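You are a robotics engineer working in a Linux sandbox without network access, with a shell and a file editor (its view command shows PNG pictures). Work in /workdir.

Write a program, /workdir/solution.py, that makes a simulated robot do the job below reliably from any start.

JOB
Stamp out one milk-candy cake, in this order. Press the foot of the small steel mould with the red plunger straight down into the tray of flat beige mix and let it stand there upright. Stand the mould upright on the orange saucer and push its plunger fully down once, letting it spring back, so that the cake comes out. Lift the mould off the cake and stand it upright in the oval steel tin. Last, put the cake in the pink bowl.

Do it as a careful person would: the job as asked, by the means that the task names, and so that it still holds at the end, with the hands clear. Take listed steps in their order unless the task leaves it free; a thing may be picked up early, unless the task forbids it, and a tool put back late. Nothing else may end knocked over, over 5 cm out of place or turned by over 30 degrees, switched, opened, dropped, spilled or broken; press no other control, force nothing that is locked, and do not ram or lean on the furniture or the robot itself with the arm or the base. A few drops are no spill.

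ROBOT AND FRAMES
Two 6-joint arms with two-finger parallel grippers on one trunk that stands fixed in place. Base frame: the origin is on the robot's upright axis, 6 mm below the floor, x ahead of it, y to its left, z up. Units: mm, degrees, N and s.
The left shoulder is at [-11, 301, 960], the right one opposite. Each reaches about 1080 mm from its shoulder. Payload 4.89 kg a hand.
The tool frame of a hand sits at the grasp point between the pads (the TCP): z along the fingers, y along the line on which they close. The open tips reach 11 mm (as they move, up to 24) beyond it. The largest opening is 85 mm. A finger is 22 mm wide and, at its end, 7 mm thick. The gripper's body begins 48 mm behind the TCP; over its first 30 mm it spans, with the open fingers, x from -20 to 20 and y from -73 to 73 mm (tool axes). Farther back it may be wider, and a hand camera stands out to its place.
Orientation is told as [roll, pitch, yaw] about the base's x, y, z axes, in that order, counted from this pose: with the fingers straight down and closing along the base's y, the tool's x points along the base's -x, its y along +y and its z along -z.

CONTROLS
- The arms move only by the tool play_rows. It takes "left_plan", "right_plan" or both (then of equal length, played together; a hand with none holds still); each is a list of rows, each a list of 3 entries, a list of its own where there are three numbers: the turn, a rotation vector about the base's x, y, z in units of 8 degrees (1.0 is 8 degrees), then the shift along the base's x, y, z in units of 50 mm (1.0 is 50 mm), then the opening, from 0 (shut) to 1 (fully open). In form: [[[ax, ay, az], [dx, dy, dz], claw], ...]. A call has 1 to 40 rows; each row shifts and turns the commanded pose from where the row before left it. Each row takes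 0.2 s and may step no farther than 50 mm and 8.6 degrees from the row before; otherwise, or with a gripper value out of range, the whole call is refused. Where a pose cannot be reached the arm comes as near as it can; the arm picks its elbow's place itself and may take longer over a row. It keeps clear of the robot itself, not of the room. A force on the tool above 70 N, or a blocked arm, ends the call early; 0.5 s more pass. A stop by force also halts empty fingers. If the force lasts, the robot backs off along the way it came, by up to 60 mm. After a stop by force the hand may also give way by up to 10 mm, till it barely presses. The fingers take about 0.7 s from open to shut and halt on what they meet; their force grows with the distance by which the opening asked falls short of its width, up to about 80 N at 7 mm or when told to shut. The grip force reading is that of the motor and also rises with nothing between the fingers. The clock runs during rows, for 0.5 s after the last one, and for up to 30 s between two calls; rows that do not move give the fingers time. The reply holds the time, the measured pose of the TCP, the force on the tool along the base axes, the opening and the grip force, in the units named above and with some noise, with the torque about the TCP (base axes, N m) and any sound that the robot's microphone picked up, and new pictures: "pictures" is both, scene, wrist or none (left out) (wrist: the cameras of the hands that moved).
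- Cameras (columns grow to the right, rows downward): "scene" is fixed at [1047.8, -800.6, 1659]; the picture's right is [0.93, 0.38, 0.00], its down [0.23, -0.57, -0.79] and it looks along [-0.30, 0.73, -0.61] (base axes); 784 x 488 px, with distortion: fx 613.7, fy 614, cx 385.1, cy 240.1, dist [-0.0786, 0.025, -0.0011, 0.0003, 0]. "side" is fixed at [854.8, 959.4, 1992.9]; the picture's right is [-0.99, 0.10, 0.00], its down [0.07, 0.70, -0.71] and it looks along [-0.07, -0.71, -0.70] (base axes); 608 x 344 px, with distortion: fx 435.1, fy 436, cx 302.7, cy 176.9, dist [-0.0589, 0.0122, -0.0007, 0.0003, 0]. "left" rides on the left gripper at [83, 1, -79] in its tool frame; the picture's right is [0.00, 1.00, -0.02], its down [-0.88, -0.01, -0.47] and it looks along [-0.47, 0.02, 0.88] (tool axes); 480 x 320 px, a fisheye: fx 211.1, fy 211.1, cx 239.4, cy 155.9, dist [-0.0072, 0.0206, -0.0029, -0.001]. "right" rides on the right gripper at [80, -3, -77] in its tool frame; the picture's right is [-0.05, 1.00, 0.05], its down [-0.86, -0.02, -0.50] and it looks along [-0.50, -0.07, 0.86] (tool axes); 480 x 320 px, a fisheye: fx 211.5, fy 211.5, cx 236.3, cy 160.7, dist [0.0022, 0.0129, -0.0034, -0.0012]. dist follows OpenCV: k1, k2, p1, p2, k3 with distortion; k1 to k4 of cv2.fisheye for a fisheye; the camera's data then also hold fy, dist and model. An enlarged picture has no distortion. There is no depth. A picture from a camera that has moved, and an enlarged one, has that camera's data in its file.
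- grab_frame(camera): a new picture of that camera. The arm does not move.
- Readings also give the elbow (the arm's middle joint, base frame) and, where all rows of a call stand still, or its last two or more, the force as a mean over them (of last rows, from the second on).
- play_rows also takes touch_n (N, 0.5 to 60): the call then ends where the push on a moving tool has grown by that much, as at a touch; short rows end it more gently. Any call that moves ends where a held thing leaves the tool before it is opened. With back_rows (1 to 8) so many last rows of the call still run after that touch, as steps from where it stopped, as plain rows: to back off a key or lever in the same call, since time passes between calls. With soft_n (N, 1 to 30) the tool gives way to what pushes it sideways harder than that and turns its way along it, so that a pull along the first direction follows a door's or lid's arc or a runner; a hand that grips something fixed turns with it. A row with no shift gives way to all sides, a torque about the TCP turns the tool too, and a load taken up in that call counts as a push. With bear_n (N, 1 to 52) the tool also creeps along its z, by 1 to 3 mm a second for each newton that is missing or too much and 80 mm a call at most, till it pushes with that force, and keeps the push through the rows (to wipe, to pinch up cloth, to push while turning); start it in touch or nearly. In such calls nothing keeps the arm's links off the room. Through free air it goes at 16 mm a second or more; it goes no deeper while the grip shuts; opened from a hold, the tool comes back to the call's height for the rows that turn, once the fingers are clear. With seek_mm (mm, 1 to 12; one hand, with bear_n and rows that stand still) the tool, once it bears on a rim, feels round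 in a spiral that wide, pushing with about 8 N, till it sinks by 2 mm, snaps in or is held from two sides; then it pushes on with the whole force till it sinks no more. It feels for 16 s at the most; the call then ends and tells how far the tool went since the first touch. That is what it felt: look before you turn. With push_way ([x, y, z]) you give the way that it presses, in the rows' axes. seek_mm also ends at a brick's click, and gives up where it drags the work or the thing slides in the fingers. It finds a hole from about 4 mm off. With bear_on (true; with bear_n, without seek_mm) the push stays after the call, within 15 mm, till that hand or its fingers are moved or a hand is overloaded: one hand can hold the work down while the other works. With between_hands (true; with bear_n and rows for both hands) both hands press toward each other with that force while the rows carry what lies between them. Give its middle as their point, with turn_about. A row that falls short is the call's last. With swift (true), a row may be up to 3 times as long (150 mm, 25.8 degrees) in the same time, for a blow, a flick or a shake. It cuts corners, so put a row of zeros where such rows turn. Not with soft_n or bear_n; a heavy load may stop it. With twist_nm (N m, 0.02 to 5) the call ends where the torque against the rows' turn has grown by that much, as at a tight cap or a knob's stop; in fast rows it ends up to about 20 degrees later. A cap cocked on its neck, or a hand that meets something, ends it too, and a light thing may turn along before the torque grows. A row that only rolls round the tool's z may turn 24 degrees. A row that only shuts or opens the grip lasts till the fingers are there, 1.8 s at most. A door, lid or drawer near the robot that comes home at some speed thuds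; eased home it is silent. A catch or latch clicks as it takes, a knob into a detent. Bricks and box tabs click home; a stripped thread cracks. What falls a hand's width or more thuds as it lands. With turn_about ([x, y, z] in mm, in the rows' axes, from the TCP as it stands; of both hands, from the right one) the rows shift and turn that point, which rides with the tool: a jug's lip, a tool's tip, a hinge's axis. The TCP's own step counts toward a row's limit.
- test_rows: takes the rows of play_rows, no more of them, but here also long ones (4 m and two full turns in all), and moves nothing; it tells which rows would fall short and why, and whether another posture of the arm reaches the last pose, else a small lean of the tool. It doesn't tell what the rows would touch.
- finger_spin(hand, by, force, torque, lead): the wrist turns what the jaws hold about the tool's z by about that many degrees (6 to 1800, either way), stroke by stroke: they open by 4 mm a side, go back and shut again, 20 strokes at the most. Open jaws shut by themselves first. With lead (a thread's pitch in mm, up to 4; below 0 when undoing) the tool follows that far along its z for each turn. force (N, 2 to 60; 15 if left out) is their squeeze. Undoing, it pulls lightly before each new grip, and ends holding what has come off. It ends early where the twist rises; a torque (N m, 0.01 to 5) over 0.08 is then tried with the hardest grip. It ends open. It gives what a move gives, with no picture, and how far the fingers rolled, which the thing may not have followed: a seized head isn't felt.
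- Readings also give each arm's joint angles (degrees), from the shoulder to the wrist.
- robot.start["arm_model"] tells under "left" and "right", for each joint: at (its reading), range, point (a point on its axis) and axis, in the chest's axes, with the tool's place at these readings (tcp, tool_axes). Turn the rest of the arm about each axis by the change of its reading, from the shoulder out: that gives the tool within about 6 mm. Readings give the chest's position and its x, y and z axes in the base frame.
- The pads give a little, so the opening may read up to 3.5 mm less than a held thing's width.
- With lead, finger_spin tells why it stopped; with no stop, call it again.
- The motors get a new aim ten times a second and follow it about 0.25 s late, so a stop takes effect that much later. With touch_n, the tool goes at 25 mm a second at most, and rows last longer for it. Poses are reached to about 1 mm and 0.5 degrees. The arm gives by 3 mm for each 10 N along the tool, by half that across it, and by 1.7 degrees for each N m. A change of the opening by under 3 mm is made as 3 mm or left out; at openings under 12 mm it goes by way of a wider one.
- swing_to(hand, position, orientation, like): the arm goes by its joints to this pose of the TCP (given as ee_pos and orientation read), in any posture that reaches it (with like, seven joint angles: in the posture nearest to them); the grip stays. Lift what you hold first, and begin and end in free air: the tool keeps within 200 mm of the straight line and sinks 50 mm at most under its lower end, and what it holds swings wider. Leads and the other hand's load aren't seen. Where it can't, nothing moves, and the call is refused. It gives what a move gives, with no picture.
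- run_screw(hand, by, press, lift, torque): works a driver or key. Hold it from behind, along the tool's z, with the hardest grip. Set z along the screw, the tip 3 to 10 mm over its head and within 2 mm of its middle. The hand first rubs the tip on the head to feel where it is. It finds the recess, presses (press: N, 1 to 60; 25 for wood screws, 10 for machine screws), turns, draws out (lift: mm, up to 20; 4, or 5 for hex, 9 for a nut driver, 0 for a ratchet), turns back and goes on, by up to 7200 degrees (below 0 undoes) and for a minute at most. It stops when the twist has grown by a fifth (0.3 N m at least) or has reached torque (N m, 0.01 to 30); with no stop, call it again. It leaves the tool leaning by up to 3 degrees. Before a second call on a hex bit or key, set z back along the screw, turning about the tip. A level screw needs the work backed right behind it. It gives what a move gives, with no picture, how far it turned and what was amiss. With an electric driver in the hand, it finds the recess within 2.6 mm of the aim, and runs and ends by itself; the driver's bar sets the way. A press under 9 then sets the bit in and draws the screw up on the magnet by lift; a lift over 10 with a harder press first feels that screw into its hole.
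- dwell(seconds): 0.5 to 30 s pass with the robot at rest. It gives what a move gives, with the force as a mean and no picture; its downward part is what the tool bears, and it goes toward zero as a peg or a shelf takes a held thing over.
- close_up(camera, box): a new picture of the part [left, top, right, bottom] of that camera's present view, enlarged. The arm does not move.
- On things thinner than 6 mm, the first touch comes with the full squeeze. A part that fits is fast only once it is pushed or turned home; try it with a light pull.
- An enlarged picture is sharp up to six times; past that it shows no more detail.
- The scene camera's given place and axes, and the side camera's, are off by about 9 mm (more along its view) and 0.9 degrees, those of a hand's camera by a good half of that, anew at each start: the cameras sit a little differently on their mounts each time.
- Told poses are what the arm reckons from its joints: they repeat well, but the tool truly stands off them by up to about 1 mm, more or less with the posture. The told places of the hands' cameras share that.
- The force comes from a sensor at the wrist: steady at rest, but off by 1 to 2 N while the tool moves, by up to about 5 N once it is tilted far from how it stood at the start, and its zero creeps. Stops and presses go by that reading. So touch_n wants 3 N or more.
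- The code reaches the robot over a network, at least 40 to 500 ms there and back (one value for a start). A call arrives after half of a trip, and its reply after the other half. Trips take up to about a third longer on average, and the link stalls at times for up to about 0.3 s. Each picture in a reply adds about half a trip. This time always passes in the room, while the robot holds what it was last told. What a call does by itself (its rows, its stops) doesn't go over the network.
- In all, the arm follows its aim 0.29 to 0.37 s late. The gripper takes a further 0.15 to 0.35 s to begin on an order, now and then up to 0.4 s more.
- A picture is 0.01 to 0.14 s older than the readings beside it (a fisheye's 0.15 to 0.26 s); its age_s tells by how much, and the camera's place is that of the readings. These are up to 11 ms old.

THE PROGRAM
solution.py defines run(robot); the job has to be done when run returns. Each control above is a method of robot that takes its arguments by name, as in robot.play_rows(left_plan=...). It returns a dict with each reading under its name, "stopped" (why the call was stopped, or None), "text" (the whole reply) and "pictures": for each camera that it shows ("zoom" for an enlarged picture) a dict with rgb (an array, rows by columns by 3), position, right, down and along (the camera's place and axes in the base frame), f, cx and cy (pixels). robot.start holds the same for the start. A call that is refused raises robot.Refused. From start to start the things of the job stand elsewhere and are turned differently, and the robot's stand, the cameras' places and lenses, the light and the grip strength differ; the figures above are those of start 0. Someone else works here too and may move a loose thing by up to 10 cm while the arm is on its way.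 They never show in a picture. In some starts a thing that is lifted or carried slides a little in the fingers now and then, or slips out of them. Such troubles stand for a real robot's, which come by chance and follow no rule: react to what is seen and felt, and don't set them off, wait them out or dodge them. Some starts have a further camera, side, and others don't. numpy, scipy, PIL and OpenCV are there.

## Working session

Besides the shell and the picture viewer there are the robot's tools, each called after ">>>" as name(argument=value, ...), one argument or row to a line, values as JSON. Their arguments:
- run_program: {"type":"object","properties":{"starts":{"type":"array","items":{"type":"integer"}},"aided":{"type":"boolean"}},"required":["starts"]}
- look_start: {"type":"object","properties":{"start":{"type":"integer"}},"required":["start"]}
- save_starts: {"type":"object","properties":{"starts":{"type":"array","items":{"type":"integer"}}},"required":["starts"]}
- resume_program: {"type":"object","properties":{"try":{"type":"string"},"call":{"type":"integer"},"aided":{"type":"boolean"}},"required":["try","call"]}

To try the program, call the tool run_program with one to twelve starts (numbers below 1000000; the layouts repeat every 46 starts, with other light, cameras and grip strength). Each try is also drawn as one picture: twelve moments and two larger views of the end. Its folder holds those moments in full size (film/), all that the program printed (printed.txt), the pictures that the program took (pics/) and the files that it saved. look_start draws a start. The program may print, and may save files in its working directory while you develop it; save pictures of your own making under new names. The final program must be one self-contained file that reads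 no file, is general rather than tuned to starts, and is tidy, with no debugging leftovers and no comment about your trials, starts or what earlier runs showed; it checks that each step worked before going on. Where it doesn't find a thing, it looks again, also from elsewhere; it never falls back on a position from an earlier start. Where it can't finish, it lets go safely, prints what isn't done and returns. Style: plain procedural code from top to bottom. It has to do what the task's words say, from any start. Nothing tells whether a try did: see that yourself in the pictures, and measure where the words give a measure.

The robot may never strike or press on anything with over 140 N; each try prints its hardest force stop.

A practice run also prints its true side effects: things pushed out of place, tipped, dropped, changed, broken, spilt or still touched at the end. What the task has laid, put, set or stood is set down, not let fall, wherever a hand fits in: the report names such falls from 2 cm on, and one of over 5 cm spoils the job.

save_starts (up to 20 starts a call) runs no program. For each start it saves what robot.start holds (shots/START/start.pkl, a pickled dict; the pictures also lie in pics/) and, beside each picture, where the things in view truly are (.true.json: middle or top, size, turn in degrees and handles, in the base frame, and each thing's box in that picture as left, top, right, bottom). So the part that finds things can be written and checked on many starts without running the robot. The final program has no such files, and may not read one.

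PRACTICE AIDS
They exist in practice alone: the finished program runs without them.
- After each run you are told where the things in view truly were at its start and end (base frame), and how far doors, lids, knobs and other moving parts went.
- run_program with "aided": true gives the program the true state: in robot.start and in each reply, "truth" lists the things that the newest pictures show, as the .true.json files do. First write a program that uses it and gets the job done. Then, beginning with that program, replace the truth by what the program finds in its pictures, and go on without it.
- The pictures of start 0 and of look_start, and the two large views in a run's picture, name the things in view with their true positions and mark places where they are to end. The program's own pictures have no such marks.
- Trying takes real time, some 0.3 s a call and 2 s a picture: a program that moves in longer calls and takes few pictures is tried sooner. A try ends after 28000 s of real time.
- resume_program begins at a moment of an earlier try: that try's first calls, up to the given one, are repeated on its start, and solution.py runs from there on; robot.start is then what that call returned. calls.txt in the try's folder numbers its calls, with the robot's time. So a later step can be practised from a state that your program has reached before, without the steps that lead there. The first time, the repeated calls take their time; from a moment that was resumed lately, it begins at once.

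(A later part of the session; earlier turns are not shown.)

```bash
cd /workdir && ls runs | tail -15
```

```text
017_start31
017_start32
017_start33
018_start30
018_start33
018_start46
018_start47
018_start48
018_start51
018_start54
018_start55
018_start56
018_start62
018_start67
018_start69
```

```bash
cd /workdir && cat src/f_job.py
```

```text
# ---------------------------------------------------------------- the job

def required(plan, what):
    if plan is None:
        raise Stuck(f'no arm can {what}')
    return plan


def let_go(hand, opening):
    grip(hand, opening)
    world.holder = world.held = None


def holds_something(hand):
    """Whether the fingers are kept from the opening that was asked of them."""
    return (world.reading[hand + '_gripper_width'] > max(world.opening[hand] + 0.5, 5.0)
            and world.reading[hand + '_gripper_force'] > 1.0)


def approach_station(grasp):
    """The pose at travel height from which the fingers come straight to the stem."""
    return drawn_back(grasp, (grasp.tcp[2] - world.counter - TRAVEL_HEIGHT) / grasp.axes[2, 2])


def close_on_stem(grasp):
    width, _ = grip(grasp.hand, 0.0)
    if abs(width / (STEM_WIDTH * world.scale) - 1) > 0.25:
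        raise Mishap(f'the fingers closed to {width:.0f} mm, not on the stem')
    world.holder, world.held, world.grasp = grasp.hand, 'mould', grasp


def pick_mould(vessel):
    """Take the mould by its stem, with the hand that best brings it to the vessel, and lift it."""
    for _ in range(TRIES):
        get_mould_upright()
        grasp = required(plan_mould_grasp(vessel), 'take hold of the mould')
        yaw = world.things['mould'].yaw
        travel(approach_station(grasp))
        if not unmoved(grasp.hand, 'mould', 4) or abs(wrap(world.things['mould'].yaw - yaw, 180)) > 5:
            continue
        world.opening[grasp.hand] = STEM_OPENING
        glide(drawn_back(stem_pose(grasp, world.things['mould'].place), 65), 25.0)
        if unmoved(grasp.hand, 'mould', 5):
            break
        rise(grasp.hand)
    else:
        raise Stuck('the mould does not stay in one place')
    grasp = stem_pose(grasp, world.things['mould'].place)
    glide(grasp, touch_n=6)
    close_on_stem(grasp)
    world.knob_in_hand = knob_in_hand(grasp.hand)
    glide(moved(grasp, UP * 30), 5.0)
    rise(grasp.hand)
    return grasp.hand


def knob_in_hand(hand):
    """Where the held mould's knob is, in tool axes."""
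    if not holds_something(hand):
        raise Mishap('the mould is not in the fingers')
    now, cam = hand_pose(hand), picture(hand)
    knob = drawn_back(now, -STEM_CROSSING).tcp + UP * ((KNOB_HEIGHT - FOOT_HEIGHT) * world.scale - 17.5)
    found = knob_outline(cam, knob)
    if found:
        middle, half_axes = found
        knob = cam['position'] + (middle - cam['position']) * KNOB_RADIUS * world.scale / half_axes[1]
    return (knob - now.tcp) @ now.axes


def bare_spot(hands):
    """A free place on the counter, between the things that stand on it, that these hands reach."""
    things = [(world.things[name].place, extent(name)[0]) for name in VESSELS]
    corners = np.concatenate([place + outline((55, 55), 0, count=12)[0] for place, _ in things + [(world.mould_stood, 0)]])
    hull = cv2.convexHull(corners[:, :2].astype(np.float32))
    middle = above_counter(corners.mean(0), 0.0)
    options = []
    for x, y in product(range(-500, 501, 10), repeat=2):
        spot = middle + (x, y, 0)
        distance = max(apart(spot, world.base[hand]) for hand in hands)
        room = min(apart(spot, place) - radius for place, radius in things)
        inside = cv2.pointPolygonTest(hull, tuple(spot[:2]), True)
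        if 560 < distance < 1020 and room > 45 and inside > 35:
            excesses = (distance - 800) / 100, (100 - room) / 35, (100 - inside) / 60
            options.append((np.maximum(excesses, 0).sum(), spot))
    for _ in range(3):
        view = required(viewpoint(required(cheapest(options), 'reach a free place'), SURVEY_Z), 'look at the counter')
        travel(view)
        cam = picture(view.hand)
        options = [(cost + clutter(cam, spot), spot) for cost, spot in options]
        spot = cheapest(options)
        if clutter(cam, spot) < 1:
            return spot
    raise Stuck('there is no free place on the counter')


def right_mould():
    """Stand the toppled mould on a bare spot. If it lies badly for that, lay it down there another way round."""
    mould = world.things['mould']
    others = [(cost + 8, choice) for cost, choice in plan_righting(mould.place, mould.axis, OTHER_SLANTS)]
    grasp, slant = required(cheapest(plan_righting(mould.place, mould.axis, RIGHTING_SLANTS) + others),
                            'take hold of the toppled mould')
    hand, spot = grasp.hand, bare_spot([grasp.hand])
    goal = cheapest(slanted_holds(hand, spot, UP, RIGHTING_SLANTS[0])) if slant in RIGHTING_SLANTS else None
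    goal = required(goal or plan_laying(hand, slant, spot), 'lay the mould down')
    world.opening[hand] = TIGHT_OPENING
    travel(approach_station(grasp))
    glide(drawn_back(grasp, 30), 20.0, touch_n=5)
    feel_toward(grasp, 4)
    close_on_stem(grasp)
    glide(moved(grasp, UP * 30), 5.0)
    rise(hand)
    travel(lifted(goal, TRAVEL_HEIGHT))
    glide(moved(goal, UP * 60), 20.0)
    if not (feel_toward(moved(goal, UP * 15), 4) or feel_down(hand, 35, 4)):
        raise Mishap('the mould met nothing to rest on')
    let_go(hand, FULL_OPENING)
    mould.place = spot
    glide(drawn_back(hand_pose(hand), 50), 5.0)
    rise(hand)


def get_mould_upright():
    for _ in range(TRIES):
        if world.things['mould'].upright:
            return
        try:
            right_mould()
        except Mishap as mishap:
            print('Trying again, because', mishap)
            empty_hands()
        find('mould')
    raise Stuck('the toppled mould does not come to stand again')


def set_mould(hand, vessel):
    """Stand the held mould on the vessel, or on the counter if only the other arm reaches the vessel."""
    for _ in range(TRIES):
        now = hand_pose(hand)
        tilt = 5.0 * round(now.tilt / 5)
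        foot = world.things[vessel].place if vessel else bare_spot(HANDS)
        goal = cheapest(settings(hand, tilt, posture(now).swing, foot, vessel))
        if goal is None and vessel:
            vessel = None
            continue
        travel(station(required(goal, 'set the mould down'), foot, world.counter + TRAVEL_HEIGHT))
        if vessel is None or unmoved(hand, vessel, 6):
            break
    else:
        raise Stuck(f'the {vessel} does not stay in one place')
    goal = stem_pose(goal, world.things[vessel].place if vessel else foot)
    travel(lifted(goal, TRAVEL_HEIGHT))
    glide(moved(goal, UP * 75), 20.0)
    slide_in_fingers = goal.axes @ (knob_in_hand(hand) - world.knob_in_hand)
    goal = moved(goal, -slide_in_fingers)
    glide(moved(goal, UP * 45), 10.0)
    glide(moved(goal, UP * 8), touch_n=5)
    if not feel_down(hand, 25, 10 if vessel == 'tray' else 4):
        raise Mishap('the mould met nothing to stand on')
    if vessel == 'tray':
        press(hand)
    let_go(hand, STEM_OPENING)
    world.things['mould'].place = floor_under(drawn_back(goal, -STEM_CROSSING).tcp)
    glide(drawn_back(hand_pose(hand), 15), 5.0)
    rise(hand)
    for name in (vessel, 'mould') if vessel else ('mould',):
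        unmoved(hand, name, 10)


def stands_on(vessel):
    return not world.holder and world.things['mould'].upright and vessel_under(world.things['mould'].place) == vessel


def stand_mould(vessel):
    """Bring the mould straight down on the vessel's floor and leave it there. Returns whether it stands upright on it."""
    set_mould(world.holder or pick_mould(vessel), vessel)
    return stands_on(vessel)


def push_to_stop(push):
    """From 10 mm above the knob, push down until the hand sinks no more, and come back. Returns whether it met the stop."""
    hand, stroke, step = push.hand, PLUNGER_TRAVEL * world.scale, (np.zeros(3), -2.0 * UP)
    count, depths = int((6 + stroke) / 2), []
    halted = play(hand, [step] * count)
    while not halted and max(depths, default=0) < stroke + 8 and len(depths) < 20:
        halted, count = play(hand, [step]), count + 1
        depths.append(push.tcp[2] - hand_pose(hand).tcp[2])
        stalled = len(depths) > 2 and depths[-1] - depths[-3] < 0.55 and depths[-1] > stroke - 6
        halted = halted or stalled or world.reading[hand + '_force'][2] > 58
    play(hand, [(np.zeros(3), 2.0 * UP)] * count)
    return halted


def push_plunger():
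    """Push the plunger to its stop once, with the shut fingers. Returns whether that is done and it has sprung back."""
    if 'cake' in world.things:
        return True
    if not stands_on('saucer') and not stand_mould('saucer'):
        return False
    push = required(plan_push(), 'push the plunger')
    view = moved(drawn_back(push, 70), -UP * 20)
    travel(view)
    if not unmoved(push.hand, 'mould', 2):
        return False
    grip(push.hand, 0.0)
    glide(moved(push, UP * 10), 15.0)
    if push_to_stop(push):
        world.things['cake'] = SimpleNamespace(place=world.things['mould'].place, yaw=world.things['mould'].yaw, size=1.0)
    world.opening[push.hand] = STEM_OPENING
    glide(view, 15.0)
    return unmoved(push.hand, 'mould', 5) and 'cake' in world.things


def pinch(hand, width):
    """Close on the cake in small steps until the fingers just hold it. Returns its width."""
    asked = width + 1.0
    while asked > width - 6:
        reading, force = grip(hand, asked)
        if force > 2.0 and reading > asked + 0.6:
            return reading
        asked = reading - 1.2 if force > 0.8 else asked - 0.8
        grip(hand, reading + 7)
    raise Mishap('the fingers did not meet the cake')


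def pick_cake():
    """Take the cake lightly between the finger tips, and lift it."""
    for _ in range(TRIES):
        grasp = required(plan_cake_grasp(), 'take hold of the cake')
        hand, width = grasp.hand, cake_width(grasp.heading)
        world.opening[hand] = LOOK_OPENING
        travel(station(grasp, world.things['cake'].place, world.counter + TRAVEL_HEIGHT))
        if not unmoved(hand, 'cake', 5) or abs(cake_width(grasp.heading) - width) > 3:
            continue
        world.opening[hand] = width + 14
        glide(moved(cake_pose(grasp, world.things['cake'].place, width), UP * 35), 25.0)
        if unmoved(hand, 'cake', 6):
            break
        rise(hand)
    else:
        raise Stuck('the cake does not stay in one place')
    width = cake_width(grasp.heading)
    grasp = cake_pose(grasp, world.things['cake'].place, width)
    glide(moved(grasp, UP * 20), 5.0)
    if not feel_down(hand, 32, 3):
        raise Mishap('the finger tips met nothing beside the cake')
    grasp = moved(grasp, UP * (hand_pose(hand).tcp[2] + 3.0 - grasp.tcp[2]))
    glide(grasp)
    pinch(hand, width)
    world.holder, world.held, world.grasp = hand, 'cake', grasp
    glide(moved(grasp, UP * 25), 5.0)
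    rise(hand)
    return hand


def hand_cake_over(hand, width):
    """Lay the held cake where the other hand can take it: back on the saucer, or else on the counter."""
    spot, now = world.things['saucer'].place, hand_pose(hand)
    if max(apart(spot, base) for base in world.base.values()) > 950:
        spot = bare_spot(HANDS)
    goals = [cake_pose(swung(hand, spot, swing, tilt), spot, width)
             for swing, tilt in product(SWINGS, world.grasp.tilt + np.array([0.0, 8.0, 16.0]))]
    options = [(effort(goal, ('saucer',)) + detour(goal) + goal.tilt / 4, goal) for goal in goals if same_side(goal, now)]
    goal = required(cheapest(options), 'hand the cake over')
    travel(lifted(goal, TRAVEL_HEIGHT))
    glide(moved(goal, UP * 10), touch_n=4)
    feel_down(hand, 10, 3)
    return spot


def lower_cake(hand, width):
    """Bring the held cake down into the bowl, with an eye on the bowl all the way. Returns the place under it."""
    for _ in range(TRIES):
        rise(hand)
        goal, bowl = plan_release(hand, world.grasp.tilt, width), world.things['bowl'].place
        if goal is None:
            return hand_cake_over(hand, width)
        travel(station(goal, bowl, world.counter + TRAVEL_HEIGHT))
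        if not unmoved(hand, 'bowl', 6):
            continue
        glide(lifted(goal, OVER_BOWL_HEIGHT), 20.0)
        if not unmoved(hand, 'bowl', 6):
            continue
        goal = within_reach(moved(goal, world.things['bowl'].place - bowl))
        glide(lifted(goal, OVER_BOWL_HEIGHT - 10), 5.0)
        if not play(hand, steps_between(hand_pose(hand), within_reach(moved(goal, UP * 10)), 4.0), touch_n=4):
            play(hand, steps_between(hand_pose(hand), goal, 1.2), touch_n=3)
        if not holds_something(hand):
            raise Mishap('the cake is not in the fingers')
        if unmoved(hand, 'bowl', 10) and hand_pose(hand).tcp[2] < goal.tcp[2] + 12:
            return world.things['bowl'].place
    raise Stuck('the hand does not get down into the bowl')


def set_cake(hand):
    """Lay the held cake down, draw the hand back, and see where it lies."""
    width = world.reading[hand + '_gripper_width']
    spot = world.things['cake'].place = lower_cake(hand, width)
    let_go(hand, width + 8)
    glide(lifted(hand_pose(hand), OVER_BOWL_HEIGHT), 10.0)
    world.opening[hand] = LOOK_OPENING
    travel(station(hand_pose(hand), spot, world.counter + TRAVEL_HEIGHT))
    for name in ('bowl', 'cake') if vessel_under(spot) == 'bowl' else ('cake',):
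        unmoved(hand, name, 10)


def cake_in_bowl():
    return not world.holder and vessel_under(world.things['cake'].place) == 'bowl'


def put_cake_in_bowl():
    if not cake_in_bowl():
        set_cake(world.holder or pick_cake())
    return cake_in_bowl()


def recover():
    """Get the hands clear after a step went wrong. What is still held stays in the fingers; what fell is looked for."""
    lost = world.held if world.holder and not holds_something(world.holder) else None
    if lost:
        world.things[lost].place = floor_under(hand_pose(world.holder).tcp)
        world.to_find = ['bowl', 'cake'] if lost == 'cake' else ['mould']
        world.holder = world.held = None
    for hand in set(HANDS) - world.parked:
        if world.holder != hand:
            grip(hand, max(STEM_OPENING, world.opening[hand]))
        rise(hand)
    while world.to_find:
        find(world.to_find[0])
        world.to_find.pop(0)


def persist(step, *arguments):
    """Repeat a step until it tells that it has worked."""
    upset = False
    for _ in range(TRIES):
        try:
            if upset:
                recover()
            upset = False
            if step(*arguments):
                return
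        except Mishap as mishap:
            print('Trying again, because', mishap)
            upset = True
    raise Stuck('a step went wrong too often')


def empty_hands():
    """Put what is still held back where it was taken, and lift the hands."""
    for hand in set(HANDS) - world.parked:
        if world.holder == hand and holds_something(hand):
            rise(hand)
            travel(lifted(world.grasp, TRAVEL_HEIGHT))
            feel_toward(moved(world.grasp, -UP * 5), 4)
        let_go(hand, np.clip(world.reading[hand + '_gripper_width'] + 10, TIGHT_OPENING, LOOK_OPENING))
        rise(hand)


def run(robot):
    start = robot.start
    world.robot, world.reading = robot, start
    world.base = {hand: np.add(start['chest position'], start['arm_model'][hand]['point'][0]) for hand in HANDS}
    world.opening = {hand: LOOK_OPENING for hand in HANDS}
    world.parked, world.camera_error, world.things, world.to_find = set(), {}, {}, []
    world.holder = world.held = None
    world.scale = 0.95
    world.counter = COUNTER_HEIGHT * world.scale
    to_do = ['pressing the mould into the mix', 'standing it on the saucer', 'pushing its plunger',
             'standing it in the tin', 'putting the cake in the bowl']
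    try:
        persist(survey)
        persist(stand_mould, 'tray')
        to_do.pop(0)
        persist(stand_mould, 'saucer')
        to_do.pop(0)
        persist(push_plunger)
        to_do.pop(0)
        persist(stand_mould, 'tin')
        to_do.pop(0)
        persist(put_cake_in_bowl)
        print('Done: the mould stands in the tin and the cake lies in the bowl.')
    except (Stuck, robot.Refused) as trouble:
        print(f'Not done: {", ".join(to_do)}; {trouble}.')
    try:
        empty_hands()
        for hand in set(HANDS) - world.parked:
            park(hand)
    except (Mishap, robot.Refused) as trouble:
        print(f'The hands are not clear: {trouble}.')
```

```bash
cd /workdir && cat src/a_head.py src/c_arm.py
```

```text
"""Stamp out one milk-candy cake with the polvoron mould and put it in the pink bowl.

Units are mm, degrees and N, in the base frame. Sizes of things are nominal and are multiplied by
the scale of the workplace, which is measured on the mould's knob.
"""
from functools import cache
from itertools import combinations, product, repeat
from types import SimpleNamespace

import cv2
import numpy as np
from scipy.ndimage import gaussian_filter1d
from scipy.spatial.transform import Rotation

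HANDS = ('left', 'right')
OTHER_HAND = {'left': 'right', 'right': 'left'}
SIDE = {'left': -1.0, 'right': 1.0}
UP = np.array([0.0, 0.0, 1.0])
TRIES = 8
EDGE_WAYS = 18
LEAST_MATCH, LEAST_CAKE_MATCH, LEAST_MOULD_MATCH = 0.42, 0.62, 0.22

# The arms. "Swing" is the tool's heading off the plane of its arm; the last joint can't pass a swing of 0.
UPPER_ARM, FOREARM, WRIST_ASIDE, WRIST_LINK, HAND_LENGTH = 425.0, 392.0, 134.0, 100.0, 242.0
LONGEST_SPAN = 813.0
SWINGS = [*range(14, 135, 6), *range(346, 225, -6)]
FINGERS_DOWN = np.diag([1.0, -1.0, -1.0])
CAMERA_MOUNT = np.array([82.0, 0.0, -78.0])
CLEAR_SIGHT = np.array([-0.375, 0.0, 0.927])
FULL_OPENING, LOOK_OPENING, STEM_OPENING, TIGHT_OPENING = 85.0, 70.0, 48.0, 32.0
STEM_CROSSING = 15.0
# Angles between the fingers and a toppled mould's stem that clear its bar; below 0 the camera is on the foot's side.
RIGHTING_SLANTS, OTHER_SLANTS = (62, 68, 74), (85, 100, 115, -62, -74, -85, -100, -115)
SURVEY_Z, TRAVEL_HEIGHT, OVER_BOWL_HEIGHT = 1280.0, 170.0, 105.0

# The things. Axes are half axes.
COUNTER_HEIGHT = 927.0
WHOLE_COUNTER = np.array([700.0, 0.0, 0.0]), 1200
FOOT_AXES, FOOT_HEIGHT = (28.0, 21.5), 29.5
STEM_WIDTH = 19.0
BAR_AXES, BAR_HEIGHT = (29.5, 5.2), 89.0
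KNOB_RADIUS, KNOB_HEIGHT, MOULD_HEIGHT = 12.37, 109.5, 114.0
PLUNGER_TRAVEL = 12.7
CAKE_AXES, CAKE_HEIGHT = (22.2, 17.1), 13.5
TIN_BOTTOM_AXES = (60.0, 38.0)
BOWL_PROFILE = (0, 30, 42, 50, 57, 61, 66, 70, 71), (6, 6, 10, 16, 26, 36, 59, 59, 0)
# The rim's axes and height, the floor's height and share of the width, and the sizes that the vessel comes in.
VESSELS = {
    'bowl': SimpleNamespace(axes=(68.5, 68.5), rim=59.0, floor=6.0, flat=0.5, sizes=(0.98, 1.0, 1.02)),
    'saucer': SimpleNamespace(axes=(75.0, 75.0), rim=18.0, floor=5.5, flat=0.55, sizes=np.arange(0.9, 1.11, 0.02)),
    'tray': SimpleNamespace(axes=(88.5, 73.0), rim=32.0, floor=18.5, flat=0.85, sizes=(1.0,)),
    'tin': SimpleNamespace(axes=(71.0, 46.5), rim=38.0, floor=4.0, flat=0.75, sizes=(0.98, 1.02)),
}
SHAPES = dict(VESSELS, cake=SimpleNamespace(axes=CAKE_AXES, rim=CAKE_HEIGHT, floor=0.0, sizes=(0.94, 0.97, 1.0, 1.03, 1.06)))

# What the program knows about the robot and the counter as it goes.
world = SimpleNamespace()


class Stuck(Exception):
    """The job cannot be finished."""


class Mishap(Exception):
    """A step went wrong and can be tried again."""




# ---------------------------------------------------------------- arms

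def pose(hand, tcp, heading, tilt, bank=0.0):
    """The pose in which the tool leans forward along heading by tilt, with its camera on top, and to the left by bank."""
    axes = Rotation.from_euler('ZXY', [heading, bank, -tilt], degrees=True).as_matrix() @ FINGERS_DOWN
    return SimpleNamespace(hand=hand, tcp=np.asarray(tcp, float), heading=heading, tilt=tilt, bank=bank, axes=axes)


def pose_with_axes(hand, tcp, axes):
    heading, bank, pitch = Rotation.from_matrix(axes @ FINGERS_DOWN).as_euler('ZXY', degrees=True)
    return pose(hand, tcp, heading, -pitch, bank)


def moved(start, offset):
    return SimpleNamespace(**dict(vars(start), tcp=start.tcp + offset))


def lifted(start, height):
    """The pose straight above or below, at this height over the counter."""
    return moved(start, UP * (world.counter + height - start.tcp[2]))


def drawn_back(start, distance):
    return moved(start, -distance * start.axes[:, 2])


def arm_plane(hand, point, aside):
    """The heading of the arm's plane when a point of its hand lies so far to the left of that plane."""
    base = world.base[hand]
    return bearing(base, point) - np.degrees(np.arcsin(np.clip(aside / apart(point, base), -1, 1)))


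def swung(hand, tcp, swing, tilt, bank=0.0):
    """The pose with this swing."""
    aside = SIDE[hand] * WRIST_ASIDE + HAND_LENGTH * pose(hand, tcp, swing, tilt, bank).axes[1, 2]
    return pose(hand, tcp, arm_plane(hand, tcp, aside) + swing, tilt, bank)


def hand_pose(hand):
    """The hand's measured pose."""
    turn = Rotation.from_euler('xyz', world.reading[hand + '_orientation'], degrees=True)
    return pose_with_axes(hand, world.reading[hand + '_ee_pos'], turn.as_matrix() @ np.diag([-1.0, 1.0, -1.0]))


def posture(goal):
    """How the arm stands at a pose. The twist is the angle of its last joint, which goes along with the swing."""
    base, side, fingers = world.base[goal.hand], SIDE[goal.hand], goal.axes[:, 2]
    wrist = goal.tcp - HAND_LENGTH * fingers
    plane = arm_plane(goal.hand, wrist, side * WRIST_ASIDE)
    forward, aside = level(plane), side * WRIST_ASIDE * level(plane + 90)
    link = unit((fingers @ forward) * UP - fingers[2] * forward)
    forearm_end = wrist - WRIST_LINK * link - aside
    ahead, rise = (forearm_end - base) @ forward, forearm_end[2] - base[2]
    span = np.hypot(ahead, rise)
    lift = np.arctan2(rise, ahead) + np.arccos(np.clip((span ** 2 + UPPER_ARM ** 2 - FOREARM ** 2) / (2 * span * UPPER_ARM), -1, 1))
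    elbow = base + UPPER_ARM * (np.cos(lift) * forward + np.sin(lift) * UP)
    swing = (goal.heading - plane) % 360
    twist = swing + wrap(bearing((0, 0), link @ goal.axes) - swing)
    return SimpleNamespace(swing=swing, twist=twist, link=link, forward=forward, ahead=ahead, span=span,
                           joints=np.array([elbow + aside, elbow, forearm_end, forearm_end + aside, wrist]))


def within_reach(goal):
    """The pose, drawn toward the arm's base as far as the arm needs."""
    for _ in range(3):
        arm = posture(goal)
        if arm.span > LONGEST_SPAN:
            goal = moved(goal, arm.forward * (LONGEST_SPAN - arm.span) * arm.span / arm.ahead)
    return goal


def play(hand, steps, **limits):
    """Play steps of (turn, shift) at the hand's present opening. Returns whether the hand was stopped."""
    rows = [[list(np.divide(turn, 8.0)), list(np.divide(shift, 50.0)), world.opening[hand] / FULL_OPENING]
            for turn, shift in steps]
    for first in range(0, len(rows), 40):
        world.reading = world.robot.play_rows(**{hand + '_plan': rows[first:first + 40]}, **limits)
        if world.reading['stopped']:
            return True
    return False


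def standing_still(count):
    return [(np.zeros(3), np.zeros(3))] * count


def grip(hand, opening):
    """Bring the fingers to an opening. Returns the width and the force that they then read."""
    world.opening[hand] = opening
    for _ in range(3):
        if not play(hand, standing_still(4)):
            break
    return world.reading[hand + '_gripper_width'], world.reading[hand + '_gripper_force']


def steps_between(start, goal, stride):
    """Steps along the straight line between two poses, kept within the arm's reach."""
    ends = [np.r_[end.tcp, posture(end).swing, end.tilt, end.bank] for end in (start, goal)]
    count = int(max(np.linalg.norm(goal.tcp - start.tcp) / stride, np.linalg.norm((ends[1] - ends[0])[3:]) / 7)) + 1
    for _ in range(TRIES):
        way = [within_reach(swung(goal.hand, point[:3], *point[3:])) for point in np.linspace(*ends, count + 1)[1:-1]]
        steps = [(Rotation.from_matrix(after.axes @ before.axes.T).as_rotvec(degrees=True), after.tcp - before.tcp)
                 for before, after in zip([start, *way], [*way, goal])]
        if (np.linalg.norm(steps, axis=2) < (8.4, 49.0)).all():
            return steps
        count += 1 + count // 4
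    raise Mishap('the arm has no smooth way to its goal')


def glide(goal, stride=40.0, **limits):
    """Move straight to a pose, and make sure that the hand is there."""
    goal = within_reach(goal)
    for _ in range(2):
        if play(goal.hand, steps_between(hand_pose(goal.hand), goal, stride) + standing_still(2), **limits):
            raise Mishap(world.reading['stopped'])
        miss = np.linalg.norm(hand_pose(goal.hand).tcp - goal.tcp)
        if miss < 1.2:
            break
    if miss > 6:
        raise Mishap(f'the {goal.hand} hand fell {miss:.0f} mm short')


def feel_down(hand, depth, force):
    """Sink slowly by depth at most, until the push has grown by force. Returns whether it did."""
    count = int(depth / 1.2) + 1
    return play(hand, [(np.zeros(3), -UP * depth / count)] * count, touch_n=force)


def feel_toward(goal, force):
    """Move slowly to a pose, until the push has grown by force. Returns whether it did."""
    return play(goal.hand, steps_between(hand_pose(goal.hand), within_reach(goal), 2.5), touch_n=force)


def press(hand):
    """From a light touch, press down for a moment with the 10 N or so that the arm's give makes of 5 mm."""
    play(hand, [(np.zeros(3), -2.5 * UP)] * 2 + standing_still(5) + [(np.zeros(3), 2.5 * UP)] * 2)


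def parking_place(hand):
    return np.array([330.0, -SIDE[hand] * 600.0, SURVEY_Z])


def park(hand):
    """Take the hand high up beside its own shoulder, out of the other's way."""
    glide(swung(hand, parking_place(hand), 180.0, 0.0))
    world.parked.add(hand)


def travel(goal):
    """Move through free air to a pose above the things on the counter."""
    if OTHER_HAND[goal.hand] not in world.parked:
        park(OTHER_HAND[goal.hand])
    if abs(posture(goal).swing - posture(hand_pose(goal.hand)).swing) > 185:
        park(goal.hand)
    world.parked.discard(goal.hand)
    glide(goal, 30.0 if world.holder else 45.0)
```

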